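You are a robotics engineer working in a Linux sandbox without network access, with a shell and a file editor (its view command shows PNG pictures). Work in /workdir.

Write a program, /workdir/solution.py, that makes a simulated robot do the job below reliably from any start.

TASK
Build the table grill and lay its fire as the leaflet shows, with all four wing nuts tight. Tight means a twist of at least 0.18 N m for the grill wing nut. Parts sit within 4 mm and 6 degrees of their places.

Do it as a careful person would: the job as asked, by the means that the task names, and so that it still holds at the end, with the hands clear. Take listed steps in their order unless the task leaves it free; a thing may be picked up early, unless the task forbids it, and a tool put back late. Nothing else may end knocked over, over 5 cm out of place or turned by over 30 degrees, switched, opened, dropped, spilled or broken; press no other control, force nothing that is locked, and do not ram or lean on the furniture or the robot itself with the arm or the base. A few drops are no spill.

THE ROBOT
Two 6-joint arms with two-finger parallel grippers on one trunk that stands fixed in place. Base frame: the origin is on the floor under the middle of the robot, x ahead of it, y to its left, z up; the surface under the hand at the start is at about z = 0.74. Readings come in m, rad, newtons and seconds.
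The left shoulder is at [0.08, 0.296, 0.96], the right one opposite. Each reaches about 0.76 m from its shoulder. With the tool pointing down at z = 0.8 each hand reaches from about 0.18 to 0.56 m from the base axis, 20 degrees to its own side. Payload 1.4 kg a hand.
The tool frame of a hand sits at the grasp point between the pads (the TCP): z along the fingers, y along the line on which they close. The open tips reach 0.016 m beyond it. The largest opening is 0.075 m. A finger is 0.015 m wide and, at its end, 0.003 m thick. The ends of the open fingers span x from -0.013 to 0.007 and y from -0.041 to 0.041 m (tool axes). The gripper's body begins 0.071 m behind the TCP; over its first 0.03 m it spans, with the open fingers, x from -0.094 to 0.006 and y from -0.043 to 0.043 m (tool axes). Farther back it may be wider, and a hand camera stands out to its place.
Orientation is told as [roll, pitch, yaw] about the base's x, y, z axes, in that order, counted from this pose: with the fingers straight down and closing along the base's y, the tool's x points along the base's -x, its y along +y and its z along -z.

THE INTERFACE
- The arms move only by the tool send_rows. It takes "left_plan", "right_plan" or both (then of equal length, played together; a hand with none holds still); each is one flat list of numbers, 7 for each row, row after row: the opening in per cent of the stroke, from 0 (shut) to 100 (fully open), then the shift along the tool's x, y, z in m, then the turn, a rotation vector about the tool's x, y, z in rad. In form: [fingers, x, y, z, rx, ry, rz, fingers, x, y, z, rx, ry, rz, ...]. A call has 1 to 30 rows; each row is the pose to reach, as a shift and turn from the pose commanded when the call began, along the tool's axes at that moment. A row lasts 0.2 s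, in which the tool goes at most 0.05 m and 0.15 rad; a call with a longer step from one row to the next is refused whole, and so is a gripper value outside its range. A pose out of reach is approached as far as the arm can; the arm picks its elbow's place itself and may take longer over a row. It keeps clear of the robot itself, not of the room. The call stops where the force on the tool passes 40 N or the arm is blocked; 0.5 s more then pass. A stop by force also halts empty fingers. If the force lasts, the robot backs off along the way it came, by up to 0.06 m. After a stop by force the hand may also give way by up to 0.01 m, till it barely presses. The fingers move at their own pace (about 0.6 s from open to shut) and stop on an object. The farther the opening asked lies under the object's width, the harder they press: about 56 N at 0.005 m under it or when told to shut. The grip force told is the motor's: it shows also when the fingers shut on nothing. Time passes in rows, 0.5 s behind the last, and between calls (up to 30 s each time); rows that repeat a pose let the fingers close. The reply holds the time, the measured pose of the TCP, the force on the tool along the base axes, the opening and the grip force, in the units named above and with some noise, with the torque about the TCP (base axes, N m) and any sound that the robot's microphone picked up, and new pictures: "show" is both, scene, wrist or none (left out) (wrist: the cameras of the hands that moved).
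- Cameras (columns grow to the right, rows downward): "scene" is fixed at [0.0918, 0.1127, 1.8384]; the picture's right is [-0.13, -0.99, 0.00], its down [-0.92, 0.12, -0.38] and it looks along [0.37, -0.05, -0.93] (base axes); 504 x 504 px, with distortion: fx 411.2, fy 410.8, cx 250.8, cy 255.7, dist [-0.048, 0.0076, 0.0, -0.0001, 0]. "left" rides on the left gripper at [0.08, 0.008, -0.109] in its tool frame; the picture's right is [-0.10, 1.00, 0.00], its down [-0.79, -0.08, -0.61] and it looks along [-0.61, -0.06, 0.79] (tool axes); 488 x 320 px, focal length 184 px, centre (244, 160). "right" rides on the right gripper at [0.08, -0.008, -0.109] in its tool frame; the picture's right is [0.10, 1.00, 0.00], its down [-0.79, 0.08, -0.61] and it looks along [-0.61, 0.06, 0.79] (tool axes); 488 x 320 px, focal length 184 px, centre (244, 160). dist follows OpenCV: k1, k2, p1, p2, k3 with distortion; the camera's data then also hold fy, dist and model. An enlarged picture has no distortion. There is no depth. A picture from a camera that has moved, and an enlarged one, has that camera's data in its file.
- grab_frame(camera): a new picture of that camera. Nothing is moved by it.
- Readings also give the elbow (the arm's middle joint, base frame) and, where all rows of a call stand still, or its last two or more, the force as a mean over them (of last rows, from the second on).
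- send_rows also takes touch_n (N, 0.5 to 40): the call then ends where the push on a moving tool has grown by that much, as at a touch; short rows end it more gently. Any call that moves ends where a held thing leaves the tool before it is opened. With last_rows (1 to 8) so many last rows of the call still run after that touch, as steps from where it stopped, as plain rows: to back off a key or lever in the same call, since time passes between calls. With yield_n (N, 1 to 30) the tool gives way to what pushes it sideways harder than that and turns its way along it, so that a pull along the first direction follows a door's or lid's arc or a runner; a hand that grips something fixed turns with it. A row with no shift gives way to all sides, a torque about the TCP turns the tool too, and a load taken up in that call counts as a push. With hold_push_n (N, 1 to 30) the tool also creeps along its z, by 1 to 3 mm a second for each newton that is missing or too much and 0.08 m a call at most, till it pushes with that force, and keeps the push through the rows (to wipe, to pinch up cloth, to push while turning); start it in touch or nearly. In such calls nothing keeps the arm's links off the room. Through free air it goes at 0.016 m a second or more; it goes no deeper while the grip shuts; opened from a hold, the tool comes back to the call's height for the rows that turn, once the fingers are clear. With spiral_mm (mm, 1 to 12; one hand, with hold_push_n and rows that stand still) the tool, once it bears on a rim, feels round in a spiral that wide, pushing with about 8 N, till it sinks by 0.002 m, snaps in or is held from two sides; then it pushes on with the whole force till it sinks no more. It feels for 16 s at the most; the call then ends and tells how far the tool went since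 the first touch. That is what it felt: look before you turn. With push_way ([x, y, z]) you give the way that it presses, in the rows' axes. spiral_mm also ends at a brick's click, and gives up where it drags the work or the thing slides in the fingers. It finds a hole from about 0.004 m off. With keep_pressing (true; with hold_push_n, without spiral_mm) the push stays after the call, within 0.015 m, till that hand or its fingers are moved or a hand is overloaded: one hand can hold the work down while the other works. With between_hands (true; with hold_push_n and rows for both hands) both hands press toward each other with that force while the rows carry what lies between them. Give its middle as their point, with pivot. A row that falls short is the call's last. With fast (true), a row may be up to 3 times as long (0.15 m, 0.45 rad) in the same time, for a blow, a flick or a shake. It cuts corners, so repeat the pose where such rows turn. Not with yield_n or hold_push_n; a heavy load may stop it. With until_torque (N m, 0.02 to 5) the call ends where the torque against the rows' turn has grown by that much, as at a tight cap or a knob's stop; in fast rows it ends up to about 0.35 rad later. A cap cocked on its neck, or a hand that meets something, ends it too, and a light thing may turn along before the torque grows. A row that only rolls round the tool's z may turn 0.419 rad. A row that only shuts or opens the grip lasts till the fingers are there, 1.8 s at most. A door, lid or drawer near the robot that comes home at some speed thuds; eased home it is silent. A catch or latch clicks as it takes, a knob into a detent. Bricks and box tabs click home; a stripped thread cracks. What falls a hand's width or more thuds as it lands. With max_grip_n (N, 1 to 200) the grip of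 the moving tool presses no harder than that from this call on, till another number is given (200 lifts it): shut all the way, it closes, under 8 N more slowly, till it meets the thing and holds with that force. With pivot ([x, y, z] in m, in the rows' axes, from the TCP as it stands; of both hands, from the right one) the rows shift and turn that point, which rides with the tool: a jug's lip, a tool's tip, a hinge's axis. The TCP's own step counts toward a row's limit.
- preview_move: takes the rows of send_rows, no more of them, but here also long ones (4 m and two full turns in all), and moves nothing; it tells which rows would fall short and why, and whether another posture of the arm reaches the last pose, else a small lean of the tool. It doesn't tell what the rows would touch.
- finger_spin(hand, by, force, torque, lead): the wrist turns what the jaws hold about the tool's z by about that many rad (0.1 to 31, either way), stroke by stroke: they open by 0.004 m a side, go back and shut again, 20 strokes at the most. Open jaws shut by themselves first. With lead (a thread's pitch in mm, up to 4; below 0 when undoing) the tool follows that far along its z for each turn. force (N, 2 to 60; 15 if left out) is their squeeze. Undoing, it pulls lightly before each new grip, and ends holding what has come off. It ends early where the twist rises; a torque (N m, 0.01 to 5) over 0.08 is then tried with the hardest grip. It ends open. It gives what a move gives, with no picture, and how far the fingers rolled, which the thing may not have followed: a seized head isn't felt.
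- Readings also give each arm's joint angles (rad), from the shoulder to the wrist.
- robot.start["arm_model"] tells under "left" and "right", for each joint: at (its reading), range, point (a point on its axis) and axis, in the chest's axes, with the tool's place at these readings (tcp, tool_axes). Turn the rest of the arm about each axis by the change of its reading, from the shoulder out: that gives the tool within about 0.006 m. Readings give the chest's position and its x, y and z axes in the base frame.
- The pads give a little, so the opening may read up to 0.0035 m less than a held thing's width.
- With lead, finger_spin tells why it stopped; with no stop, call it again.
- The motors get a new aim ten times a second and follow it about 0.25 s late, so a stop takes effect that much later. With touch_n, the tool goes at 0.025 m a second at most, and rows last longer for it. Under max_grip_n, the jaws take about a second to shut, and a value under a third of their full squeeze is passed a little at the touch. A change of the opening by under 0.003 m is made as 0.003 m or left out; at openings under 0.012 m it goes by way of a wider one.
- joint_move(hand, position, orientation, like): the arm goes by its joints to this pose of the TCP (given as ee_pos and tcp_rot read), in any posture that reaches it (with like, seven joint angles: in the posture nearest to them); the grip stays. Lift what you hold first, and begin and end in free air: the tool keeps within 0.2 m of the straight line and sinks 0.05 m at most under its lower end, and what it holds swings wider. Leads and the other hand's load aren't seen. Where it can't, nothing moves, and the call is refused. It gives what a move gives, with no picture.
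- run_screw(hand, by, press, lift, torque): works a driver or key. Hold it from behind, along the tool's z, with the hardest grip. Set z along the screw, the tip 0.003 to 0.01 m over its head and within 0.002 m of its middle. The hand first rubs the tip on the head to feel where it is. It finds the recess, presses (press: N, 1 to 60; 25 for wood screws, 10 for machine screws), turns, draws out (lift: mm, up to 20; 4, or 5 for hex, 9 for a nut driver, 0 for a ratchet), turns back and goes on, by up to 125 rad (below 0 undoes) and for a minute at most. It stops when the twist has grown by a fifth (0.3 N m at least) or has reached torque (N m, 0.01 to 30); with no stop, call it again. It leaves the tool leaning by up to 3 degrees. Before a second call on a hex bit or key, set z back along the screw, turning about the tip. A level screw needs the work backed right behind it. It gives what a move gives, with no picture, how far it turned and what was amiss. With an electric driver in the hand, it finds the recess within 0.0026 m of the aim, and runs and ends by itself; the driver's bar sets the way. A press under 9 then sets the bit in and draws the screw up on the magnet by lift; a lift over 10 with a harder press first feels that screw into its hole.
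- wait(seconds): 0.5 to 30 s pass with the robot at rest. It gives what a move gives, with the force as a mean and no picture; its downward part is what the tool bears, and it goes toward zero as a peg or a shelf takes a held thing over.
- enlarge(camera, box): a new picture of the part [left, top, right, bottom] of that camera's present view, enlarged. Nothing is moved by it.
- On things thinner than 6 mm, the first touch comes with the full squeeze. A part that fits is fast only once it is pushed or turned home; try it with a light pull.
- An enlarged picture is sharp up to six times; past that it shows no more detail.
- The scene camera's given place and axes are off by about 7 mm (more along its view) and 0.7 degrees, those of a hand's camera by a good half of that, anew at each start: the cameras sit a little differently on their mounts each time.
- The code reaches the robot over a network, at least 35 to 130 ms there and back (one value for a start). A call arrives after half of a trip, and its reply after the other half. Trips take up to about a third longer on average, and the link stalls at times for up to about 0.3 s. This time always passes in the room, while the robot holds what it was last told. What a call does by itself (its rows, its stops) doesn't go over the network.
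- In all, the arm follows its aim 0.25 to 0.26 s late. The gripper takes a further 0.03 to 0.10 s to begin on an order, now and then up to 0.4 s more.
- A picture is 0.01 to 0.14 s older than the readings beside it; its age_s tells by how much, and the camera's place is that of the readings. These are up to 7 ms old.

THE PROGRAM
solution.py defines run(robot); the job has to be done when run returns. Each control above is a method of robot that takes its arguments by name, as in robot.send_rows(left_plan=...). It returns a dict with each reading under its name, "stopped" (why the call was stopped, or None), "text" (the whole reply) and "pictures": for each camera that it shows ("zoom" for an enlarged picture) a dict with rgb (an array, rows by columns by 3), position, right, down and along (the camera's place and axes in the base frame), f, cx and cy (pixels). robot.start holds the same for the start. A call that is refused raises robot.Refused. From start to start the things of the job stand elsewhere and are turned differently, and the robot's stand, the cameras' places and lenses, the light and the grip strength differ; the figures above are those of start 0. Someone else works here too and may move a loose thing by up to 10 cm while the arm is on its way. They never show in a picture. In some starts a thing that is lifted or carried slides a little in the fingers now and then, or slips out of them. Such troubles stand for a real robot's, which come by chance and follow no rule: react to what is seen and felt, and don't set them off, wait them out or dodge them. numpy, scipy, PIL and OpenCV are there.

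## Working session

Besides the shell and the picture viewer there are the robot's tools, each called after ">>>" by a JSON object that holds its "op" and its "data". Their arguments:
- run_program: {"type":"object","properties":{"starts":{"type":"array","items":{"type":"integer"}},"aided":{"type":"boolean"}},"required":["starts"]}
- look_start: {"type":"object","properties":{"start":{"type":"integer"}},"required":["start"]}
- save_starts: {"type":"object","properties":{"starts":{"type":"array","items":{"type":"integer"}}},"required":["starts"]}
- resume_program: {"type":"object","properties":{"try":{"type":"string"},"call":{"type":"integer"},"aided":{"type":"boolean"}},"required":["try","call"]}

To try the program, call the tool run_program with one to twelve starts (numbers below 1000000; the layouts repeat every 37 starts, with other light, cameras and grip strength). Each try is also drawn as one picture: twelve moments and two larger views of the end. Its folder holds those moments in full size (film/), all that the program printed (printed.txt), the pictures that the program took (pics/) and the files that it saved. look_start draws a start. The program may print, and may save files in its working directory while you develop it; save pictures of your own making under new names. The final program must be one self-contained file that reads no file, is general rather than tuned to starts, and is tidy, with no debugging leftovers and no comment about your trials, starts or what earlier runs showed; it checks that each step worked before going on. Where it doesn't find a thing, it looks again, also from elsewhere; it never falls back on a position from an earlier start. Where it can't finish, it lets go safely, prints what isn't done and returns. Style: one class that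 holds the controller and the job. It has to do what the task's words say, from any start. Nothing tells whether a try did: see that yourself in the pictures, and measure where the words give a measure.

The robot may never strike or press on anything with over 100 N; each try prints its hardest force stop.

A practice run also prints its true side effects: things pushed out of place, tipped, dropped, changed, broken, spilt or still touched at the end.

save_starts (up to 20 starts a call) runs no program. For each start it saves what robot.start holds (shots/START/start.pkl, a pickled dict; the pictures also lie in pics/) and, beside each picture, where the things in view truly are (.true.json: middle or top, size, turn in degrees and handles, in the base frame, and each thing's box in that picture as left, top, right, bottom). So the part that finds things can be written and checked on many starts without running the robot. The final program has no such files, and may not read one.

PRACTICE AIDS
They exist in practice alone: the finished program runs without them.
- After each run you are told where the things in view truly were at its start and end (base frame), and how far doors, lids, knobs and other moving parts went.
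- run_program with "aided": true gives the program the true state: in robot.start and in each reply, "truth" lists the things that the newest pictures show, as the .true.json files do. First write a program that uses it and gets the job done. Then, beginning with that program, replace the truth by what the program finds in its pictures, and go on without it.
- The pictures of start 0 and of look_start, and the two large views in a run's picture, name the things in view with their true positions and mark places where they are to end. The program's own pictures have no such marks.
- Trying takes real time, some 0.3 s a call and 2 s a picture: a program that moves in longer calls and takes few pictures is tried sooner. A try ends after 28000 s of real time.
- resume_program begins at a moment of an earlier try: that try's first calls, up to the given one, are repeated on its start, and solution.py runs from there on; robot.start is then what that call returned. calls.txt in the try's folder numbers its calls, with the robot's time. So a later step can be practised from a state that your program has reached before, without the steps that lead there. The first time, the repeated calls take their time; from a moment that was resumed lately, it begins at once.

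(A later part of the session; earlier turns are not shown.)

```bash
cd /workdir; cat src/6_find.py src/7_plan.py
```

```text
    # ------------------------------------------------------------ finding the things

    def all(self, name):
        return [thing for thing in self.things if thing.kind == name]

    def missing(self):
        """How many things of each kind are not known at present, the big ones first."""
        names = "plate, leaflet, bowl, rack, grate, pan, shield stand, leg stand, handle, log, nut, lighter".split(", ")
        names += [KINDS[stand].load[0] for stand in ("leg stand", "shield stand") if self.all(stand)]
        counts = {name: len(getattr(KINDS[name], "seats", [0])) - len(self.all(name)) for name in names}
        return {name: count for name, count in counts.items() if count > 0}

    def forget(self, thing, mistaken=True):
        """Give up a thing, to look for it first where it was thought to be, and warily if that was mistaken."""
        stand = thing.parent in self.all(f"{thing.kind} stand") and thing.parent
        if stand and len(self.group(stand)) > len(self.all(thing.kind)):
            thing = stand
        if mistaken and thing.parent is None:
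            self.phantoms.append(thing)
        self.clues.insert(0, self.where(thing)[:2, 3])
        self.things = [other for other in self.things if other is not thing and other.parent is not thing]
        for arm in self.arms:
            if arm.held is thing:
                arm.held, arm.bias = None, arm.empty_bias

    def distance(self, point):
        """How far a point is from the nearer arm's foot."""
        return min(norm(point[:2] - arm.foot[:2, 3]) for arm in self.arms)

    def adopt(self, view, name, place, rest):
        """Enter a thing that a view shows at this place, with its load if it is a stand."""
        upright = place @ inv(rest)
        thing = self.add_thing(name, None, flat(*upright[:2, 3], TABLE, yaw_of(upright)) @ rest, np.zeros(6))
        self.doubt(thing, spread_of((12, 12, 0.2), (2, 2, 60)), inv(rest))
        if KINDS[name].load:
            load, _, places = KINDS[name].load
            for spot in places:
                self.add_thing(load, thing, pose(np.array(spot) * MM), spread_of((0.6, 0.6, 0.2), (10, 10, 20)))
        self.measure(view, thing, least=0.2)
        self.sites.append(upright[:2, 3])
        if name == "plate":
            self.plate = thing

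    def gather(self, view, names, least, area=WORK_AREA, fallen=False):
        """Enter those missing things of these kinds that a view shows; with fallen, however they lie."""
        for name in [name for name in self.missing() if name in names]:
            eye, screens, found = self.where(view.camera), self.screens(view.camera), []
            phantoms, count = [old.place for old in self.phantoms if old.kind == name], self.missing().get(name, 0)
            for rest in rests_of(name) if fallen and name in ORDER else [np.eye(4)]:
                for merit, place in recognise(view, eye, name, screens, area, rest, 2 * count + 4):
                    errors = sum(norm((old - place)[:2, 3]) + abs(old - place)[2, 2] / 20 < 0.025 for old in phantoms)
                    found.append((merit - 0.12 * min(errors, 2), place, rest))
            for merit, place, rest in sorted(found, key=lambda find: 0.1 * (find[2][2, 2] < 0.99) - find[0]):
                body = KINDS[name].body
                if merit > least and name in self.missing():
                    near = self.distance(place[:3, 3]) < 0.7 + body.high[:2].max()
                    free = clearance(body, apply(inv(place), self.cloud())) > -0.005
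                    shown = exposure(view, name, inv(eye) @ place, self.screens(view.camera))
                    if near and free and merit * shown > least:
                        self.adopt(view, name, place, rest)

    def survey(self, names, fallen=False):
        """Look for things with the scene camera."""
        self.park(*self.arms)
        lens = self.robot.start["pictures"]["scene"]
        corners = np.vstack([block(*WORK_AREA.T, (TABLE, TABLE + 0.05)), (0.85, 0, 1.0)])
        self.gather(self.picture_of(self.scene, corners, zoom=2.9 * 411 / lens["f"]), names, 0.55, fallen=fallen)

    def viewpoints(self, arm, target, distance):
        """Tool poses from which the hand's camera sees a point past the fingers, with their costs, the best first."""
        heading = np.arctan2(*(target - arm.foot[:3, 3])[1::-1])
        sighted = arm.mount[:3, 3] + distance * np.array([-0.29, 0, 0.957])
        tools = np.array([tool_pose(target, heading + yaw, tilt) @ pose(-sighted)
                          for yaw in np.arange(-1.75, 1.8, 0.25) for tilt in np.arange(-0.3, 0.8, 0.15)])
        room = leeway(self.posture(arm, tools))
        slant = np.arccos((((tools @ arm.mount)[:, 2, 3] - target[2]) / distance).clip(-1, 1))
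        costs = slant ** 2 + 3 * (0.25 - room).clip(0)
        cloud = self.hazards(arm)
        load = arm.held and (arm.held.body, arm.held.place)
        return ((costs[i], tools[i]) for i in np.argsort(costs)[:120]
                if room[i] > 0.05 and hand_clearance(tools[i], STROKE, cloud, load, 0.04) > 0.03)

    def visit(self, target, distance):
        """Bring the free hand's camera that is best placed for it over a point. Gives its arm, if one gets there."""
        choices = [(*found, arm) for arm in self.arms if not arm.held
                   for found in islice(self.viewpoints(arm, target, distance), 1)]
        if not choices:
            return None
        _, tool, arm = min(choices, key=lambda choice: choice[0])
        arm.opening = STROKE
        self.travel(arm, tool)
        return arm

    def scan(self, spot, names=(), least=0.6, fallen=False):
        """Check the things round a spot of the table with a hand's camera, and look for missing ones there."""
        arm = self.visit(np.r_[spot[:2], TABLE], 0.32)
        if not arm:
            return
        view = self.picture(arm.camera, ((0, 0), (488, 300)), 1.9)
        near = [thing for thing in self.things if thing.parent is None and thing.kind not in ("trunk", "leaflet")
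                and norm(thing.place[:2, 3] - spot[:2]) < 0.2]
        for thing in near:
            fit = self.measure(view, thing, least=0.55, wide=True)
            shown = exposure(view, thing.kind, fit.T, self.screens(view.camera, self.group(thing)))
            if fit.score < 0.42 and shown == 1 and thing is not self.plate:
                self.forget(thing)
                names = [*names, thing.kind]
        self.gather(view, set(names) & {"leaflet"}, least)
        self.gather(view, names, least, np.clip(spot[:2] + np.array([[-0.22], [0.22]]), *WORK_AREA), fallen)

    def search(self, names, fallen=False, sweeps=1):
        """Look for the missing things of these kinds: where they were, from above, then all over the table."""
        def done():
            return not set(names) & set(self.missing())

        clues = self.clues[:2]
        for spot in clues:
            if not done():
                self.scan(spot, names, 0.6, fallen)
        if clues and not done():
            self.survey(names, fallen)
        for least, shift in [(0.6, (0, 0)), (0.47, (0.05, 0.1))][:sweeps]:
            spots = [*clues, *SWEEP] + np.array(shift)
            for spot in spots[np.argsort(norm(spots - clues[0]))] if clues else spots:
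                if not done():
                    self.scan(spot, names, least, fallen)
        self.clues = []

    def find_plate(self):
        """Find the foot plate again, with all that stands on it, after it has been shifted."""
        place = self.where(self.plate)
        arm = self.visit(place[:3, 3], 0.32)
        view = self.picture_of(arm.camera if arm else self.scene, self.corners(self.plate), 0.12)
        screens = self.screens(view.camera, self.group(self.plate))
        area = place[:2, 3] + np.array([[-0.13], [0.13]])
        spots = [spot for _, spot in recognise(view, self.where(view.camera), "plate", screens, area)]
        for spot in [*spots, place]:
            yaw = yaw_of(place) + wrap(yaw_of(spot) - yaw_of(place), PI)
            self.put(self.plate, None, flat(*spot[:2, 3], TABLE, yaw), spread_of((5, 5, 0.2), (2, 2, 40)))
            if self.measure(view, self.plate, least=0.55).score > 0.55:
                return
        raise RuntimeError("the foot plate is not found again")

    def calibrate(self, arm):
        """Learn where the fingers are in the camera's view, then the arm's errors from views of the foot plate."""
        self.travel(arm, tool_pose((0.3, 0.33 * arm.side, 0.89), 0, -0.25))
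        for opening in (STROKE, 0.025, 0.05):
            self.set_fingers(arm, opening)
            view = self.picture(arm.camera, ((164, 105), (324, 210)), 3)
            view.faint = 0.14
            self.measure(view, arm.tool, list(zip(FINGER_TIPS, finger_places(arm.width))), 0.3)
        done = []
        for distance in (0.30, 0.25, 0.22):
            tools = [tool for _, tool in islice(self.viewpoints(arm, self.where(self.plate)[:3, 3], distance), 40)]
            if tools:
                done.append(max(tools, key=lambda tool: min([norm(rotvec(inv(tool) @ t)) for t in done], default=0)))
                self.travel(arm, done[-1])
                if self.look(arm.camera, self.plate, margin=0.05 / len(done)).score < SEEN:
                    self.find_plate()

    def best_of(self, view, thing, places, spread):
        """Measure a thing from that one of these places from which it fits a view best; if none does, it stays."""
        before, fits = (thing.place, self.cov.copy()), []
        self.doubt(thing, spread)
        for thing.place in places:
            fits.append(self.fit(view, thing, [(thing.body, np.eye(4))], self.screens(view.camera, [thing])))
        most = max(len(fit.points) for fit in fits)
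        thing.place = places[np.argmax([fit.score * min(len(fit.points), 0.5 * most) for fit in fits])]
        fit = self.measure(view, thing)
        if fit.score < SEEN:
            thing.place, self.cov = before
        return fit
    # ------------------------------------------------------------ planning

    def loose(self, name):
        return [part for part in self.all(name) if part.seat is None]

    def seats(self, name):
        """The free seats of a kind of part as poses on the foot plate, each in all the turns that will do."""
        base = self.all("bowl")[0].seat @ flat(0, 0, -0.026) if name == "shield" else np.eye(4)
        taken = [part.seat for part in self.all(name) if part.seat is not None]
        spots = [base @ pose(np.array(spot) * MM) for spot in KINDS[name].seats]
        spots = [spot for spot in spots if all(norm((spot - other)[:3, 3]) > 0.01 for other in taken)]
        if name == "bowl" and spots:  # its pockets go to the back unless the arms can hardly work there
            back, front = sorted(turns_of("plate", spots[0]), key=lambda spot: -(self.plate.place @ spot)[0, 1])
            spots = [back if self.shield_cost(back) < self.shield_cost(front) + 4 else front]
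        return [turns_of(name, spot) for spot in spots]

    def guides(self, name, seat):
        """The parts that decide where exactly a seat is."""
        if name in ("bowl", "handle", "nut"):
            reach = 0.2 if name == "bowl" else 0.06
            return [leg for leg in self.all("leg") if norm((leg.seat - seat)[:2, 3]) < reach]
        return self.all({"pan": "", "leg": "", "log": "grate", "lighter": "grate"}.get(name, "bowl"))

    def goal(self, name, seat):
        """A seat's pose in the room."""
        guides, shift = self.guides(name, seat), np.eye(4)
        if name in ("bowl", "handle", "nut"):
            due, found = [np.array([apply(getattr(leg, field), STUD_TIP) for leg in guides]) * (1, 1, 0)
                          for field in ("seat", "place")]
            arms = due - due.mean(0)
            yaw = np.cross(arms, found - found.mean(0))[:, 2].sum() / max((arms ** 2).sum(), 1e-9)
            shift = flat(*found.mean(0), yaw) @ pose(-due.mean(0))
        elif guides:
            shift = guides[0].place @ inv(guides[0].seat)
        return self.where(self.plate) @ shift @ seat

    def strain(self, arm, tools, lift):
        """What it costs to work at these tool poses; infinite if they, or the poses above, are out of reach."""
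        room = np.minimum(leeway(self.posture(arm, tools)), leeway(self.posture(arm, raised(tools, lift))))
        sight = PAD - arm.mount[:3, 3]
        tilt, slant = [np.arccos((-tools[..., 2, :3] @ way).clip(-1, 1)) for way in (UP, sight / norm(sight))]
        cost = (tilt / 0.6) ** 2 + 4 * (slant - 0.7).clip(0) ** 2 + 5 * (0.25 - room).clip(0)
        return np.where((room > 0.035) & (tilt < 1.15), cost, np.inf)

    @staticmethod
    def best_opening(tool, width, cloud, lift):
        """The most room that the open hand has on its way down to a pose, and the opening that gives it."""
        choices = []
        for opening in np.minimum(width + np.array([0.02, 0.013, 0.008]), STROKE):
            room = 0.006
            for height in np.linspace(0, lift, 4):
                if room > 0:
                    room = min(room, hand_clearance(raised(tool, height), opening, cloud, far=0.006))
            choices.append((room, opening))
            if room > 0.0055:
                break
        return max(choices)

    def plan(self, part, goals, lift, start=None, limit=np.inf, checks=150, known=None, others=None):
        """The cheapest way to take a part and bring it to one of these poses with one grip, if there is one."""
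        start = self.where(part) if start is None else start
        takes, holds, widths, costs = grips_of(part.kind, bool(start[2, 2] < 0.95))
        picks, places = start @ takes, np.array(goals)[:, None] @ holds
        totals = np.array([costs + self.distrust(arm, picks) + self.strain(arm, picks, HOVER)
                           + self.distrust(arm, places) + 1.5 * self.strain(arm, places, lift) for arm in self.arms])
        others = self.cloud(part) if others is None else others
        best, known = None, {} if known is None else known
        checks += len(known)

        def room(tool, width, at, height):
            key = tuple(np.r_[tool.ravel(), width].round(4))
            if key not in known:
                near = others[norm(others - tool[:3, 3]) < 0.26]
                known[key] = self.best_opening(tool, width, np.vstack([near, apply(at, part.body.cloud)]), height)
            return known[key]

        for index in np.argsort(totals, axis=None):
            side, goal, grip = np.unravel_index(index, totals.shape)
            cost = totals[side, goal, grip]
            if cost >= limit or len(known) > checks:
                break
            first, opening = room(picks[grip], widths[grip], start, HOVER)
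            if first > 0.001:
                second, release = room(places[goal, grip], widths[grip], goals[goal], lift)
                cost += 300 * ((0.005 - np.array([first, second])).clip(0)).sum()
                if second > 0.001 and cost < limit:
                    limit, best = cost, Bag(arm=self.arms[side], part=part, goal=goal, take=takes[grip], cost=cost,
                                            hold=holds[grip], width=widths[grip], opening=opening, release=release)
        return best

    def foreseen(self, part):
        """Points on the things besides a part, and on the grill as it will stand."""
        grill = [apply(self.where(self.plate) @ pose(np.array(seat) * MM), KINDS[name].body.cloud)
                 for name in ("leg", "bowl", "handle", "nut") for seat in KINDS[name].seats]
        return np.vstack([self.cloud(part), *grill])

    def distrust(self, arm, tools):
        """The cost of these tool poses for being like the ones that have led to trouble."""
        return sum(np.exp(-((tools - tool) ** 2 * (5, 5, 5, 1000)).sum((-1, -2)))
                   for other, tool in self.tried if other is arm)

    def shield_cost(self, seat):
        """What it costs to bring the wind shield to the pockets of a bowl on this seat."""
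        goal = self.goal("bowl", seat) @ pose(np.subtract(KINDS["shield"].seats[0], KINDS["bowl"].seats[0]) * MM)
        plans = [self.plan(part, turns_of("shield", goal), 0.04) for part in self.all("shield")]
        return sum(plan.cost if plan else 99 for plan in plans)

    def plan_step(self, name):
        """The plan for the hardest of a kind's free seats, with the part that suits it best."""
        plans = []
        for seats in self.seats(name):
            goals, best = [self.goal(name, seat) for seat in seats], None
            for part in self.loose(name):
                best = self.plan(part, goals, KINDS[name].lead * MM + 0.02, limit=best.cost if best else np.inf) or best
            if best:
                best.seat = seats[best.goal]
                plans.append(best)
        return max(plans, key=lambda plan: plan.cost, default=None)

    def free_spots(self, part):
        """Upright poses for a part with room round them, the handiest first. The grate may lie across the bowl."""
        if part.kind == "grate":
            yield from (self.where(self.all("bowl")[0]) @ flat(x, 0, 0.045, PI / 2) for x in (0, 0.025, -0.025))
        points = np.mgrid[0.24:0.56:0.02, -0.4:0.5:0.02].reshape(2, -1).T
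        inside = np.minimum(points - np.min(self.sites, 0), np.max(self.sites, 0) - points).min(1)
        points = points[inside > 0.3 * part.body.high[0]]
        cloud, used = self.cloud(part), []
        for point in points[np.argsort(norm((points - (0.34, 0)) * (1.5, 1)))]:
            if all(norm(point - other) > 0.05 for other in used):
                near = cloud[norm(cloud[:, :2] - point) < 0.18] * (1, 1, 0) + (0, 0, TABLE + 0.002)
                for yaw in np.arange(0, KINDS[part.kind].period - 0.01, PI / 6):
                    spot = flat(*point, TABLE, yaw)
                    if (abs(apply(inv(spot), near))[:, :2] - part.body.high[:2]).max(1).min(initial=1) > 0.02:
                        used.append(point)
                        yield spot

    def plan_relay(self, name, direct):
        """The plan to set a part down from where it goes home much better than by the direct plan, if there is one."""
        seats = turns_of(name, direct.seat) if direct else sum(self.seats(name), [])
        goals = [self.goal(name, seat) for seat in seats]
        best, limit = None, direct.cost - 1.5 if direct else np.inf
        for part in self.loose(name) if limit > 0.5 and name != "shield" else ():
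            known = {}
            alone = self.plan(part, [self.where(part)], 0, known=known) or self.where(part)[2, 2] < 0.9
            for spot in islice(self.free_spots(part), 72 if alone else 0):
                spots = turns_of(name, spot)
                first = len(known) < 700 and self.plan(part, spots, 0.025, None, limit / 0.3, 30, known)
                rest = first and limit - 0.3 * first.cost
                second = first and self.plan(part, goals, KINDS[name].lead * MM + 0.02, spot, rest, 30, known)
                if second:
                    best, limit, first.spot = first, second.cost + 0.3 * first.cost - 0.3, spots[first.goal]
        return best

    def plan_turn(self, part):
        """The plan to lay a fallen part down in such a way that it can be set upright from there, if there is one."""
        rest = max(rests_of(part.kind), key=lambda rest: rest[2, :3] @ self.where(part)[2, :3])
        if rest[2, 2] > 0.95 or not self.plan(part, [self.where(part)], 0):
            return None
        for point in islice(dict.fromkeys(tuple(spot[:3, 3]) for spot in self.free_spots(part)), 25):
            uprights, known = [flat(*point, yaw) for yaw in np.arange(12) * PI / 6], {}
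            spots = [spot @ rest for spot in uprights if self.plan(part, uprights, 0.025, spot @ rest, 8, 30, known)]
            plan = spots and self.plan(part, spots, 0.025)
            if plan:
                plan.spot = spots[plan.goal]
                return plan
        return None

    @staticmethod
    def topples(part, way):
        """Whether a part is a handle on its edge, which falls flat when its top is drawn this way."""
        return part.kind == "handle" and abs(part.place[:3, 2] @ way) > 0.96

    def shifts(self, part, way):
        """Ever longer shifts of a part with their costs, if any makes it easier to grip, nearer or more free."""
        others = self.cloud(part, *self.all("trunk")) * (1, 1, 0) + (0, 0, TABLE + 0.003)
        fixed = self.cloud(*(thing for thing in self.things if thing.kind in ORDER and not thing.parent))
        shifts, rooms, costs = np.outer(np.arange(9) * 0.01, way), [], []
        for shift in shifts:
            moved = pose(shift) @ part.place
            if costs and clearance(part.body, apply(inv(moved), fixed)) < 0.003:
                break
            rooms.append(max(clearance(part.body, apply(inv(moved), others)), 0))
            bumps = sum(room < min(rooms[0], 0.002) for room in rooms)
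            remote = max(self.distance(moved[:3, 3]) - 0.44, 0) + 3 * max(0.25 - moved[0, 3], 0)
            grip = self.plan(part, [moved], 0, moved, 14, 40)
            costs.append(40 * (remote - rooms[-1]) + 4 * norm(shift) + 0.8 * bumps + (grip.cost if grip else 14) / 2)
        if self.topples(part, way) and len(costs) > 3:
            costs[3] -= 10
        costs = np.where(np.less(costs, costs[0] - 0.3), costs, np.inf)
        return list(zip(costs, shifts)) if costs.min() < np.inf else []

    def hooks(self, part, way):
        """Arms and tool poses from which the shut fingers draw a part a way, with their costs and how they ride up.

        Steep fingers behind a square upper edge on the part's middle line are best; pressing on its top is worst.
        """
        start, choices = self.where(part), []
        points = apply(start, part.body.cloud)
        tops = points[points[:, 2] > points[:, 2].max() - 0.001]
        gaps, behind, solid = [-depth_in(part.body.planes, apply(inv(start), probes - 0.002 * UP))
                               for probes in (tops - HOOK * way, tops - 0.014 * way, [tops.mean(0)])]
        free = (np.minimum(gaps, behind) > 0.0045) & (not self.topples(part, way))
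        tips = tops[free] - HOOK * way
        tips = np.array([tops.mean(0), *(tips[norm(tips - tip) < 0.009].mean(0) for tip in tips[::4])])
        hooked = np.arange(len(tips)) > 0
        tolls = (np.r_[3 if solid < 0.009 else np.inf, 500 * (HOOK - gaps[free][::4])]
                 + 2 * abs(np.cross(tips - points.mean(0), way)[:, 2]) / part.body.high[:2].max())
        for arm, lean, roll in product(self.arms, np.arange(12) * 0.1, np.arange(8) * PI / 4):
            for heading in np.arctan2(*(start - arm.foot)[1::-1, 3]), PI:
                turn = pointing(heading, lean, roll)
                tools = np.tile(turn, (len(tips), 1, 1))
                tools[:, :3, 3] += tips - np.outer(hooked, way) * ((apply(turn, FINGER_ENDS) @ way).max() - 0.002)
                room = np.minimum(leeway(self.posture(arm, tools)), leeway(self.posture(arm, raised(tools, 0.03))))
                rides = np.where(hooked, riding(turn, way), 1)
                costs = tolls + 2 * rides ** 2 + lean ** 2 + 3 * (0.25 - room).clip(0) + self.distrust(arm, tools)
                reached = sorted(np.flatnonzero((room > 0.035) & (costs < np.inf)), key=costs.item)
                choices += [(costs[i], arm, tools[i], rides[i]) for i in {*reached[:4:3], *reached[-1:]}]
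        return sorted(choices, key=lambda choice: choice[0])

    def plan_drag(self, part):
        """The arm, the tool's pose at a part (in its frame) and the shift with which to draw it to a handier place."""
        others, best = self.cloud(part), Bag(cost=np.inf)
        others = others[norm(others - self.where(part)[:3, 3]) < 0.35]
        for way in np.c_[ring(1.0), np.zeros(16)]:
            shifts = self.shifts(part, way)
            for toll, arm, tool, ride in self.hooks(part, way) if shifts else ():
                low = raised(tool, -HOOK * (1 - ride))
                for cost, shift in shifts if toll + min(cost for cost, _ in shifts) < best.cost else ():
                    moved = pose(shift * 1.1) @ low if shift.any() else raised(tool, 0.03)
                    if leeway(self.posture(arm, moved)) < 0.03 or hand_clearance(moved, 0, others, far=0.003) < 0.002:
                        break
                    if toll + cost < best.cost:
                        best = Bag(cost=toll + cost, arm=arm, part=part, take=inv(part.place) @ tool, shift=shift,
                                   opening=0, press=ride * min(4 + 170 * part.body.high[:2].min(), 12))
        return best if best.cost < np.inf else None
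```

```bash
cd /workdir; cat src/8_work.py
```

```text
    # ------------------------------------------------------------ taking and setting

    def approach(self, plan, heights):
        """Bring the fingers to a part by these heights, looking at it on the way."""
        arm, part = plan.arm, plan.part
        planned = self.where(part)
        arm.opening = plan.opening
        self.tried.append((arm, planned @ plan.take))
        self.travel(arm, raised(planned @ plan.take, heights[0] + HOVER / 2))
        for height in (*heights, None):
            stand = part.parent if part.parent is not self.plate else None
            view = self.picture_of(arm.camera, self.corners(part, stand or part), 0.01 + (height or 0))
            if part.parent:
                self.measure(view, part.parent, least=0.45, wide=True)
            fit = self.measure(view, part, wide=True)
            if fit.score < SEEN and len(fit.points) > HIDDEN:
                self.forget(part)
                raise RuntimeError(f"the {part.kind} is not where it was")
            if norm(self.corners(part) - apply(planned, part.body.box)).max() > 0.016 and height:
                raise RuntimeError(f"the {part.kind} lies elsewhere than planned")
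            if height is not None:
                tool = raised(self.where(part) @ plan.take, height)
                self.move(arm, tool, 0.5 if height else 0.3)
            if height:
                self.settle(arm, tool, JAWS, 0.003 if height > 0.02 else 0.0018, 0.3)

    def close_in(self, arm, tool, within):
        """Bring the open fingers, which are round a part, exactly to their pose."""
        self.settle(arm, tool, JAWS, within, tries=3)
        self.settle(arm, tool, JAWS, 0.003, tries=3)
        if self.miss(arm, tool) > 0.004:
            raise RuntimeError(f"the {arm.name} hand does not get into place")

    def grasp(self, plan, squeeze):
        arm, part = plan.arm, plan.part
        self.close_in(arm, self.where(part) @ plan.take, 0.0014)
        actual = inv(self.where(arm.tool)) @ self.where(part)
        self.set_fingers(arm, 0, max_grip_n=squeeze)
        wedge = 0.03 * norm(rotvec(inv(plan.take) @ plan.hold))
        if not max(plan.width - 0.0045, 0.0008) < arm.width < plan.width + wedge + 0.003:
            self.unsettle(part, arm.camera)
            raise RuntimeError(f"the fingers missed the {part.kind}")
        # The pads centre the part and square it up; along them it stays where it was.
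        slide = unstep(pose(-PAD) @ actual @ plan.hold @ pose(PAD)) * (1, 0, 1, 0, 1, 0)
        place = pose(PAD) @ step(slide) @ pose(-PAD) @ inv(plan.hold)
        self.put(part, arm.tool, place, spread_of((1.2, 0.6, 1), (40, 60, 25)), inv(place) @ pose(PAD))
        arm.held, arm.plan, arm.empty_bias = part, plan, arm.bias

    def draw_up(self, arm, level, forces):
        """Draw the held part up its stand, with one of these forces after the other, till the tool is at a level."""
        start = self.where(arm.tool)
        for force in forces:
            self.move(arm, raised(start, level - start[2, 3]), 0.25, learn=0, force=force)
            if self.where(arm.tool)[2, 3] > level - 0.001:
                return
        raise RuntimeError(f"the {arm.held.kind} sticks in its stand")

    def take(self, plan):
        """Grip a part and lift it.

        One that is taken aslant from a stand would jam there, so it is held lightly and pressed upright till it is
        nearly out.
        """
        arm, part, squeeze = plan.arm, plan.part, KINDS[plan.part.kind].squeeze
        stood = part.parent not in (None, self.plate)
        across = self.where(part)[:3, 1] * np.sign((plan.take - plan.hold)[1, 2].round(3))
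        lightly = stood and across.any()
        self.approach(plan, (0.022, 0.0) if plan.opening > plan.width + 0.015 else (0.026, 0.014, 0.0))
        self.grasp(plan, 15 if lightly else squeeze)
        part.seat, level = None, self.where(arm.tool)[2, 3]
        if lightly:
            upright = across * min(0.18 * self.reply[f"{arm.name}_grip_force"], 4)
            self.draw_up(arm, level + 0.015, [UP * 0.4 * n + upright * (1 + 0.4 * np.sin(2 * n)) for n in range(20)])
            self.drive(arm, [arm.joints.q], learn=0)
            self.set_fingers(arm, 0, max_grip_n=squeeze)
        if stood:
            self.draw_up(arm, level + 0.025, [UP * (1 + 1.5 * n) + across * 0.5 * n * (n % 2) for n in range(14)])
        self.withdraw(arm, 0.02 if stood else HOVER, learn=0.8)
        self.see_held(self.picture_of(arm.camera, self.corners(part)), part)

    def see_held(self, view, part):
        """Measure a part in the fingers, in which it may have swung round. Gives the fit."""
        fit = self.measure(view, part, wide=True)
        if fit.score < 0.45 and len(fit.points) > HIDDEN:
            places = [pose(PAD, (0, swing, 0)) @ pose(-PAD) @ part.place for swing in np.arange(-5, 6) * 0.25]
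            fit.score = self.best_of(view, part, places, spread_of(2, 60)).score
        return fit

    def drag(self, plan):
        """Draw a part over the table with the shut fingers behind one of its upper edges, and find it again."""
        arm, part = plan.arm, plan.part
        self.approach(plan, (0.006,))
        tool, way = raised(part.place @ plan.take, -HOOK), plan.shift / norm(plan.shift)
        goal = pose(plan.shift + way * HOOK / 2) @ tool
        stopped = self.move(arm, tool, 0.15, learn=0, force=-UP * plan.press / 2)
        for pull in (0.5, 2, 4):
            if not stopped and (goal - self.where(arm.tool))[:3, 3] @ way > 0.008:
                stopped = self.move(arm, goal, 0.15, learn=0, force=way * pull + (0.4 * way - UP) * plan.press)
        self.drive(arm, [arm.joints.q], learn=0)
        before, part.place = part.place, flat(*(self.where(arm.tool) - tool)[:2, 3], 0) @ part.place
        self.withdraw(arm, 0.03)
        self.forget(part, False)
        self.search([part.kind], True, 0)
        if any(norm((other.place - before)[:2, 3]) < 0.004 for other in self.loose(part.kind)):
            raise RuntimeError(f"the {part.kind} does not follow the fingers")

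    def withdraw(self, arm, height=0.04, learn=0.3):
        """Lift the hand or, if it is caught, draw it back along its fingers."""
        tool = self.where(arm.tool)
        if self.move(arm, self.lifted(arm, tool, tool[2, 3] + height), 0.35, learn=learn):
            self.move(arm, tool @ pose((0, 0, -height)), 0.2, learn=0)

    def steer(self, arm, seat, shift):
        """The tool's pose at which the held part has this shift from its seat."""
        return pose(shift) @ self.goal(arm.held.kind, seat) @ inv(arm.held.place)

    def sight(self, arm, seat):
        """Measure the held part and what it is to meet in one view. Tells whether the grill was seen."""
        part = arm.held
        view = self.picture_of(arm.camera, self.corners(part, self.plate))
        fit = self.see_held(view, part)
        seen = self.measure(view, self.plate, least=0.45, wide=True).score > 0.45
        seen |= any([self.measure(view, guide).score > 0.6 for guide in self.guides(part.kind, seat)])
        # The shield's own hand sees it only on edge.
        for camera in (self.arms[arm.side > 0].camera, self.scene) if part.kind == "shield" else ():
            view = self.picture_of(camera, self.corners(part, self.plate), 0.015, zoom=5)
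            if self.measure(view, self.plate, least=0.45, wide=True).score > 0.45:
                if self.see_held(view, part).score > SEEN:
                    return seen
        if fit.score < 0.4 and len(fit.points) > HIDDEN:
            raise RuntimeError(f"the {part.kind} is not seen in the fingers")
        return seen

    def offset(self, arm, seat):
        """The held part's step from its seat, in the axes of the room."""
        goal, actual = self.goal(arm.held.kind, seat), self.where(arm.held)
        return np.r_[(actual - goal)[:3, 3], rotvec(actual @ inv(goal))]

    def hover(self, plan, shift):
        """Line the held part up at this shift from its seat."""
        arm, part = plan.arm, plan.part
        foot = apply(part.place, part.body.box[:4])
        self.move(arm, self.steer(arm, plan.seat, shift), speed=0.3)
        for _ in range(2):
            self.sight(arm, plan.seat)
            if self.settle(arm, self.steer(arm, plan.seat, shift), foot, KINDS[part.kind].play * MM, 0.3, 3):
                break

    def lower(self, plan, shift, speed=0.1):
        """Lower the held part toward this shift from its seat. Gives the step from the seat that is then seen."""
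        self.move(plan.arm, self.steer(plan.arm, plan.seat, shift), speed, learn=0)
        swing = plan.part.body.high[:2].max() * np.array([60, 350, 60])  # a long part gives way where it lands
        self.doubt(plan.part, spread_of((0.2, 0, 0.2), swing), inv(plan.part.place) @ pose(PAD))
        self.sight(plan.arm, plan.seat)
        return self.offset(plan.arm, plan.seat)

    def enter(self, plan):
        """Bring the held part into what guides it; each try that lands beside it teaches the next its aim."""
        this = KINDS[plan.part.kind]
        lead = touch = this.lead * MM
        aside, foot = np.zeros(2), this.body.box[:4]
        for attempt in range(10):
            self.hover(plan, (*aside, touch + 0.004 + 0.02 * this.body.high[0]))
            offset = self.lower(plan, (*aside, touch - this.push * MM))
            off = apply(inv(self.goal(plan.part.kind, plan.seat)) @ self.where(plan.part), foot) - foot
            lined_up = abs(off[:, :2]).max() < this.play * MM
            inside = off[:, 2].max() < lead - 0.0022 or lined_up and off[:, 2].min() < lead - 0.003
            if inside and (this.guided or norm(offset[:2]) < 0.0015 + 0.0002 * attempt):
                return offset
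            touch = np.clip(offset[2], lead, lead + 0.004)
            dither = 0.0002 * min(attempt, 4) * np.array([np.cos(2.4 * attempt), np.sin(2.4 * attempt)])
            aside = np.clip(aside - 0.6 * (offset[:2] - dither), -0.003, 0.003)
        raise RuntimeError(f"the {plan.part.kind} does not go in")

    def set_in(self, plan):
        """Carry the held part to its seat and set it down there."""
        arm, name = plan.arm, plan.part.kind
        above = UP * (KINDS[name].lead * MM + 0.02)
        self.tried.append((arm, self.goal(name, plan.seat) @ plan.hold))
        self.travel(arm, self.steer(arm, plan.seat, above))
        if not self.sight(arm, plan.seat):
            self.find_plate()
            self.travel(arm, self.steer(arm, plan.seat, above))
        offset, rest = self.enter(plan), THREAD if name == "nut" else 0
        if offset[2] > rest + 0.02:
            offset = self.lower(plan, UP * (rest + 0.008), 0.2)
        for depth, over in ((0.002, 0.0015), (0.007, 0.0015), (0.014, 0.002), (0.025, 0.003)):
            if offset[2] > rest + over and norm(offset[:2]) < 0.0035:
                offset = self.lower(plan, UP * (rest - depth), 0.12)
        if abs(offset[2] - rest) > 0.003 or norm(offset[:2]) > 0.0035:
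            raise RuntimeError(f"the {name} does not go home")

    def let_go(self, arm, parent):
        """End any push and open the fingers; the part is then thought to stay on this parent where it is."""
        part = arm.held
        self.put(part, parent, inv(self.where(parent)) @ self.where(part), spread_of(1.2, (15, 15, 30)))
        arm.held, arm.bias = None, arm.empty_bias
        self.drive(arm, [arm.joints.q], learn=0)
        self.set_fingers(arm, arm.plan.release)

    def set_down(self, arm, spot):
        """Put the held part down at this pose."""
        part = arm.held
        self.travel(arm, raised(spot @ inv(part.place), 0.025))
        self.look(arm.camera, part)
        self.move(arm, raised(spot @ inv(part.place), -0.005), speed=0.15, learn=0)
        self.let_go(arm, None)
        place = flat(*part.place[:2, 3], 0, yaw_of(part.place @ inv(spot))) @ flat(*-spot[:2, 3], 0) @ spot
        self.put(part, None, place, spread_of((3, 3, 0.2), (2, 2, 50)), pose(turn=place[:3, :3].T))
        self.withdraw(arm)

    def put_aside(self, arm):
        """Set the held part down on the free spot that its grip reaches best."""
        part, cloud = arm.held, self.foreseen(arm.held)
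        spots = [turn for spot in islice(self.free_spots(part), 100) for turn in turns_of(part.kind, spot)]
        for part.place in (part.place, inv(arm.plan.hold)):
            tools = np.reshape(spots, (-1, 4, 4)) @ inv(part.place)
            costs = self.strain(arm, tools, 0.025)
            for i in np.argsort(costs)[:300]:
                if costs[i] < np.inf and hand_clearance(tools[i], arm.plan.release, cloud) > 0.001:
                    return self.set_down(arm, spots[i])
        raise RuntimeError(f"there is no room to set the {part.kind} down")

    def leave(self, plan):
        """Let go of a part on its seat, and see that it sits there."""
        arm, part = plan.arm, plan.part
        self.let_go(arm, self.plate)
        part.seat, part.turned, part.tight = plan.seat, 0.0, False
        part.place = flat(*part.place[:2, 3], plan.seat[2, 3] + THREAD * (part.kind == "nut"), yaw_of(part.place))
        self.withdraw(arm)
        if not self.sitting(arm, [part]):
            self.inspect([part])

    def sitting(self, arm, parts):
        """Those of these parts that a hand's camera clearly sees on their seats."""
        view = self.picture_of(arm.camera, self.corners(*parts, self.plate))
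        self.measure(view, self.plate, least=0.45, wide=True)
        for part in parts:
            part.score = self.measure(view, part, wide=True).score
        return [part for part in parts if part.score > 0.62 and not self.astray(part)]

    def astray(self, part):
        """Whether a part is farther from its seat than it may be, with a margin for the error of seeing."""
        off = inv(self.goal(part.kind, part.seat)) @ self.where(part)
        centre, turn = part.body.box.mean(0), rotvec(off) * (1, 1, part.kind not in ("nut", "lighter"))
        shift = apply(off, centre) - centre
        if part.kind == "nut":
            shift[2] = max(shift[2] - THREAD, 0)
        return norm(shift) > 0.0032 or norm(turn) > 0.085

    def inspect(self, parts):
        """Look at seated parts from above; one that is off its seat, or gone, counts as loose again."""
        for distance in (0.22, 0.27):
            arm = parts and self.visit(self.corners(*parts).mean(0), distance)
            if arm:
                good = self.sitting(arm, parts)
                parts = [part for part in parts if part not in good]
        for part in parts:
            if part.score < 0.45:
                self.forget(part)
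            elif self.astray(part):
                part.seat = None
            else:
                continue
            raise RuntimeError(f"the {part.kind} does not sit in its place")

    # ------------------------------------------------------------ the wing nuts

    def widest_stroke(self, nut):
        """The arm, the tilt and the first and last yaw with which a hand can turn a nut farthest."""
        centre, cloud, choices = apply(self.where(nut), NUT_GRIP), self.cloud(nut), []
        cloud = cloud[cloud[:, 2] > centre[2] - 0.008]
        for arm in self.arms:
            yaws = np.arctan2(*(centre - arm.foot[:3, 3])[1::-1]) + np.arange(2.4, -2.4, -0.1)
            for tilt in np.arange(0, 0.7, 0.11):
                tools = np.array([tool_pose(centre, yaw, tilt) @ pose(-PAD) for yaw in yaws])
                reached = (leeway(self.posture(arm, tools)) > 0.04) & (leeway(self.posture(arm, raised(tools, 0.02))) > 0)
                free = [fits and hand_clearance(tool, 0.046, cloud) > 0.004 for fits, tool in zip(reached, tools)]
                for first, last in np.flatnonzero(np.diff([False, *free, False])).reshape(-1, 2):
                    span = yaws[first] - yaws[last - 1]
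                    spare = max(span - 3.5, 0) / 2
                    choices.append((min(span, 3.5) - tilt, arm, tilt, yaws[first] - spare, yaws[last - 1] + spare))
        if not choices:
            raise RuntimeError("a wing nut cannot be reached")
        return max(choices, key=lambda choice: choice[0])[1:]

    def twist(self, arm, nut, tilt, first, last, lift=0.0, speed=1.0, **options):
        """Turn the tool about a nut's stud from one yaw to another."""
        centre = apply(self.where(nut), NUT_GRIP) + UP * lift
        tools = [tool_pose(centre, yaw, tilt) @ pose(-PAD) for yaw in np.linspace(first, last, 25)[1:]]
        return self.drive(arm, self.posture(arm, np.array(tools)), speed, learn=0, **options)

    def hand_yaw(self, arm, near):
        T = self.where(arm.tool)
        return near + wrap(np.arctan2(-T[0, 1], T[1, 1]) - near)

    def find_wings(self, arm, nut):
        """See how a nut stands on its stud."""
        view = self.picture_of(arm.camera, self.corners(nut), 0.045)
        self.measure(view, self.plate, least=0.45)
        self.put(nut, self.plate, flat(*nut.place[:3, 3], yaw_of(nut.place)), spread_of(0.8, (10, 10, 80)))
        if self.measure(view, nut).score < 0.6:
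            places = [nut.place @ flat(0, 0, 0, turn) for turn in np.arange(8) * PI / 8]
            if self.best_of(view, nut, places, spread_of(1.5, (0, 0, 120))).score < SEEN:
                self.withdraw(arm, 0.025)
                self.inspect([nut])
                raise RuntimeError("a wing nut was lost from sight")

    def stroke(self, arm, nut, tilt, first, last):
        """Turn the gripped nut on. Tells whether it has come tight."""
        quick = nut.turned + first - last < TURNS - 2
        stopped = self.twist(arm, nut, tilt, first, last, -0.001, 2.8 if quick else 0.8, fast=quick, until_torque=0.22)
        for _ in range(8 if stopped else 0):
            yaw = self.hand_yaw(arm, (first + last) / 2)
            if yaw < last + 0.05:
                break
            self.twist(arm, nut, tilt, yaw, yaw - 0.12, speed=0.4)
            if self.reply[f"{arm.name}_ft_torque"][2] > TIGHT:
                return True
        return False

    def tighten(self, nut):
        """Turn a nut down its thread, stroke by stroke, till it bears the twist."""
        arm, tilt, top, bottom = self.widest_stroke(nut)
        yaw = None
        for _ in range(70):
            # The pads take the hub or the wings' tips, whichever lets the stroke begin sooner.
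            wings = yaw_of(self.where(nut))
            quarters = np.floor((top + 0.2 - wings) / (PI / 2))
            first = min(wings + quarters * PI / 2, top)
            last = max(bottom, first - PI if top - first < 0.5 else top - 0.15 - PI)
            arm.opening = 0.048
            if yaw is None:
                self.travel(arm, raised(tool_pose(apply(self.where(nut), NUT_GRIP), first, tilt) @ pose(-PAD), 0.02))
            else:
                self.twist(arm, nut, tilt, yaw, first, 0.003, 2.8, fast=True)
            self.find_wings(arm, nut)
            grip = tool_pose(apply(self.where(nut), NUT_GRIP), first, tilt) @ pose(-PAD)
            if yaw is None:
                self.settle(arm, raised(grip, 0.02), JAWS, 0.003, 0.3)
            self.move(arm, grip, speed=0.4)
            self.close_in(arm, grip, 0.0024 if nut.turned else 0.0014)
            self.set_fingers(arm, 0, max_grip_n=200)
            first = self.hand_yaw(arm, first)
            tight = self.stroke(arm, nut, tilt, first, last)
            yaw = self.hand_yaw(arm, (first + last) / 2)
            nut.turned += first - yaw
            nut.place = nut.place @ flat(0, 0, (yaw - first) / (2 * PI) * MM, yaw - first)
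            arm.opening = 0.048
            self.drive(arm, [arm.joints.q], learn=0)
            if tight:
                self.withdraw(arm, 0.025)
                self.find_wings(arm, nut)
                if nut.place[2, 3] < nut.seat[2, 3] + 0.002:
                    nut.tight = True
                    return
                yaw = None
        raise RuntimeError("a wing nut does not come tight")

    # ------------------------------------------------------------ the job

    def prepare(self):
        """Find the things and learn the errors of the arms and the cameras."""
        self.survey(list(self.missing()))
        self.search(["plate"], sweeps=2)
        if not self.plate:
            raise RuntimeError("the foot plate is not found")
        for arm in self.arms:
            self.calibrate(arm)
        for stand in self.all("leg stand") + self.all("shield stand"):
            self.scan(stand.place[:2, 3], list(self.missing()))
        self.search(list(self.missing()))

    def find_pockets(self, bowl):
        """See from near by on which side the bowl has its pockets."""
        arm = self.visit(self.where(bowl)[:3, 3], 0.25) or self.visit(self.where(bowl)[:3, 3], 0.32)
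        view = self.picture_of(arm.camera if arm else self.scene, self.corners(bowl), 0.03)
        self.measure(view, bowl, wide=True)
        if self.best_of(view, bowl, [bowl.place, bowl.place @ flat(0, 0, 0, PI)], np.zeros(6)).score < SEEN:
            self.forget(bowl)
            raise RuntimeError("the bowl is not where it was")

    def give_up_on(self, name):
        """Forget the loose parts of a kind, to find them anew."""
        for part in self.loose(name):
            self.forget(part)
        raise RuntimeError(f"no grip brings the {name} to its place")

    def mount(self, plan):
        """Take a part and put it in its place, trying anew from above if it does not go in."""
        self.take(plan)
        for left in range(6 if plan.part.kind == "shield" else 2)[::-1]:
            try:
                self.set_in(plan)
                break
            except RuntimeError:
                if not (left and plan.arm.held):
                    raise
                self.withdraw(plan.arm, KINDS[plan.part.kind].lead * MM + 0.01)
        self.leave(plan)

    def make_room(self):
        """Move a part that could not be gripped with the grill standing beside it. Tells whether there was one."""
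        near = [part for name in ORDER[3:-1] for part in self.loose(name)
                if self.drags < 6 and norm((part.place - self.plate.place)[:2, 3]) < 0.21]
        for part in near:
            if not self.plan(part, [part.place], 0, limit=3, others=self.foreseen(part)):
                plan = self.plan(part, [part.place], 0, limit=3)
                drag = not plan and self.distance(part.place[:3, 3]) < 0.45 and self.plan_drag(part)
                self.drags += bool(plan or drag)
                if plan:
                    self.take(plan)
                    self.put_aside(plan.arm)
                elif drag:
                    self.drag(drag)
                if plan or drag:
                    return True
        return False

    def shift_on(self, name):
        """Bring a loose part to its place or, where no grip does that well, to one from where it goes better."""
        if name == "bowl":
            self.find_pockets(self.loose(name)[0])
        plan = self.plan_step(name)
        relay = self.plan_relay(name, plan)
        if not (plan or relay):
            relay = next(filter(None, map(self.plan_turn, self.loose(name))), None)
        handy = any(way.cost < 14 - 6 * self.where(way.part)[2, 2] + 2 * self.drags for way in (plan, relay) if way)
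        hard = [part for part in self.loose(name) if part.parent is None and not handy]
        drag = next(filter(None, map(self.plan_drag, hard)), None)
        if drag:
            self.drags += 1
            self.drag(drag)
        elif relay:
            self.take(relay)
            self.set_down(relay.arm, relay.spot)
        elif plan:
            self.mount(plan)
            self.drags = 0
        else:
            self.give_up_on(name)

    def advance(self, name):
        """Do the next piece of work in the step for a kind of part. Tells whether the step is done."""
        seated = [part for part in self.all(name) if part.seat is not None]
        slack = [part for part in seated if name == "nut" and not part.tight]
        if slack:
            self.tighten(slack[0])
        elif len(seated) == len(KINDS[name].seats):
            self.inspect(self.all("log") + seated if name == "lighter" else [])
            return True
        elif not self.loose(name):
            self.search([other for other in self.missing() if other.startswith(name)], True, 2)
            if not self.loose(name):
                raise RuntimeError(f"the {name} is not found")
        elif seated or name != "leg" or not self.make_room():
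            self.shift_on(name)
            self.tried = []
        return False

    def recover(self):
        """After a trouble: free the hands, lift them clear, and look for what has gone astray."""
        for arm in self.arms:
            if arm.held:
                self.withdraw(arm, 0.02)
                self.put_aside(arm)
            elif not arm.parked:
                self.set_fingers(arm, max(arm.opening, arm.width + 0.01))
                self.withdraw(arm, 0.03)
        self.search(list(self.missing()), True, sweeps=0)

    def build(self):
        """Work through the leaflet. Gives the steps that are not done."""
        left, troubles, troubled, ready = ORDER, 0, False, False
        for _ in range(150):
            try:
                if troubled:
                    self.recover()
                troubled = False
                if not ready:
                    self.prepare()
                    ready = True
                # A step whose part has left its seat again is taken up anew.
                undone = [name for name in ORDER if name in left or self.loose(name) or name in self.missing()]
                if self.advance(undone[0]):
                    left, troubles = undone[1:], 0
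            except (RuntimeError, ValueError, self.robot.Refused) as trouble:
                print(f"Trouble: {trouble}")
                troubles, troubled = troubles + 1, True
            if not left or troubles > 12:
                break
        return left

    def finish(self):
        """Set down what a hand may still hold, and take both hands clear."""
        for arm, action in product(self.arms, (self.put_aside, self.park)):
            try:
                if arm.held or action == self.park:
                    action(arm)
            except (RuntimeError, ValueError, self.robot.Refused) as trouble:
                print(f"Trouble: {trouble}")


def run(robot):
    builder = GrillBuilder(robot)
    left = builder.build()
    builder.finish()
    print(f"Not done: {', '.join(left)}." if left else "The grill is built and its fire is laid.")
```

```bash
cd /workdir; cat t48.py t42.py t27.py
```

```text
from t42 import *
np.set_printoptions(precision=0)
name=sys.argv[1]; rng=np.random.default_rng(1)
print(name,[np.r_[r[2,:3]*100,r[2,3]*1000] for r in rests_of(name)])
for rest in rests_of(name)[1:]:
  S=''
  for k in range(int(sys.argv[2])):
    s=int(rng.integers(25)); g=upto(s,name); t0=time.time()
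    if not g.loose(name): continue
    part=g.loose(name)[0]
    for o in g.loose(name)[1:]: seat=g.seats(name)[0][0]; o.parent=g.plate; o.place=seat.copy(); o.seat=seat
    part.parent=None
    for _ in range(200):
        part.place=flat(*(g.plate.place[:2,3]+rng.uniform((-.22,-.35),(.15,.35))),TABLE,rng.uniform(-PI,PI))@rest
        c=apply(part.place,part.body.cloud)[::20]; o=g.cloud(part)
        if c[:,0].min()>.2 and norm(c[:,None,:2]-o[::3,:2]).min()>.008 and (abs(apply(inv(g.plate.place),c))[:,:2]>(.12,.075)).any(1).all(): break
    S+=' |%d%s'%(s,part.place[:2,3]*1000)
    for it in range(6):
        p=g.plan_step(name); r=g.plan_relay(name,p); tag='R'
        if not(p or r): r=g.plan_turn(part); tag='T'
        handy=any(w.cost<14-6*part.place[2,2]+2*g.drags for w in (p,r) if w)
        d=not handy and g.plan_drag(part)
        if d:
            g.drags+=1; S+=' D'
            if g.topples(part,d.shift/norm(d.shift)) and abs(norm(d.shift)-.03)<.001: S+='!p%.0f'%d.press; break
            part.place=pose(d.shift)@part.place
        elif r: S+=' %s%.0f'%(tag,r.cost); part.place=r.spot
        elif p: S+=' M%.0f'%p.cost; break
        else: S+=' NONE'; break
    S+=' %.0fs'%(time.time()-t0)
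  print(S,flush=True)
from t27 import *
np.set_printoptions(precision=1)
def upto(s,name):
    g=state(s)
    for n in ORDER[:ORDER.index(name)]:
        for part in g.loose(n):
            seat=g.seats(n)[0][0]; part.parent=g.plate; part.place=seat.copy(); part.seat=seat
    return g
if __name__=='__main__':
  name=sys.argv[1]
  for s in map(int,sys.argv[2:]):
    g=upto(s,name); part=g.loose(name)[0]; takes,holds,widths,costs=grips_of(name); others=g.cloud(part); S=f'{s} plate {g.plate.place[:2,3]*1000} {np.degrees(wrap(yaw_of(g.plate.place)-PI/2,PI)):.0f}'
    for seats in g.seats(name):
      R=[]
      for arm in g.arms:
        for seat in seats[:1]:
            goal=g.goal(name,seat); lift=KINDS[name].lead*MM+.02; c=costs+1.5*g.strain(arm,goal@holds,lift)
            for i in np.argsort(c)[:40]:
                if c[i]<99: R.append((c[i],arm.name[0],apply(holds[i],PAD)[:2]*1000,np.degrees(np.arcsin(-holds[i][2,0])),g.best_opening(goal@holds[i],widths[i],np.vstack([others,apply(goal,part.body.cloud)]),lift)[0]*1000))
      R.sort(key=lambda r:r[0]); S+=' | '+' '.join('%.1f%s%s t%.0f r%.1f;'%r for r in ([r for r in R if r[4]>1][:2] or R[:8]))
    print(S)
# offline planner on layouts
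from lib import *
import pickle,sys,time,os
np.set_printoptions(precision=0,suppress=True,linewidth=200)
def state(s):
    class R: start=pickle.load(open(f'shots/{s}/start.pkl','rb')); Refused=KeyError
    g=GrillBuilder(R); L=pickle.load(open(f'lay/{s}.pkl','rb'))
    ls=[T for k,T in L if k=='leg stand'][0]
    L=[(k,T) for k,T in L if k!='shield stand' and (k!='nut' or T[0,3]<.66)]+[('shield stand',flat(ls[0,3],ls[1,3]-.172,TABLE,PI/2))]
    for k,T in L:
        t=g.add_thing(k,None,T,np.zeros(6)); g.sites.append(T[:2,3])
        if KINDS[k].load:
            for sp in KINDS[k].load[2]: g.add_thing(KINDS[k].load[0],t,pose(np.array(sp)*MM),np.zeros(6))
    g.plate=g.all('plate')[0]
    return g
if __name__=='__main__':
  only=os.environ.get('ONLY')
  for s in map(int,sys.argv[1:]):
    g=state(s); S=f'{s}:'; t0=time.time()
    for n in ORDER:
        S+=' '+n[:3]
        for k in range(len(KINDS[n].seats)):
            if not g.loose(n): S+=' ?'; continue
            p=None; nd=0
            for _ in range(7 if not only or n in only else 0):
                p=g.plan_step(n); r=g.plan_relay(n,p)
                hard=[] if r and r.cost<8+2*nd or p and p.cost<8+2*nd else g.loose(n)
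                d=[x for x in (g.plan_drag(q) for q in hard if q.parent is None) if x]
                if r and not d: S+=' R%.0f'%r.cost+'^'*int(r.spot[2,3]>.75); r.part.parent=None; r.part.place=r.spot; continue
                if not d: break
                d=d[0]; nd+=1; S+=' %s%s'%(d.part.place[:2,3]*1000,'c%.0f'%r.cost if r else '')+' D%s%s'%(d.shift[:2]*1000,'%.0f'%np.degrees(np.arccos(-(d.part.place@d.take)[2,2]))); S+='@%s p%.0f'%(apply(d.take,(0.0015,0,.016))*1000,d.press); d.part.place=pose(d.shift)@d.part.place
            if not p:
                part=g.loose(n)[0]; seat=g.seats(n)[0][0]
                if not only or n in only: S+=' NONE'+str(g.where(part)[:2,3]*1000)
            else:
                part,seat=p.part,p.seat; S+=' %.0f'%p.cost; l=abs(rotvec(inv(p.hold)@p.take)[0])
                if l>.01: S+='L%.0f'%(l/.09)
                if n=='shield': S+=' x%.0f t%.0f'%(apply(p.hold,PAD)[0]*1000,np.degrees(np.arcsin(-p.hold[2,0])))
            if n=='bowl' and (g.where(g.plate)@seat)[0,1]<0: S+='(near)'
            part.parent=g.plate; part.place=seat.copy(); part.seat=seat
    print(S,'%.0fs'%(time.time()-t0),flush=True)
```

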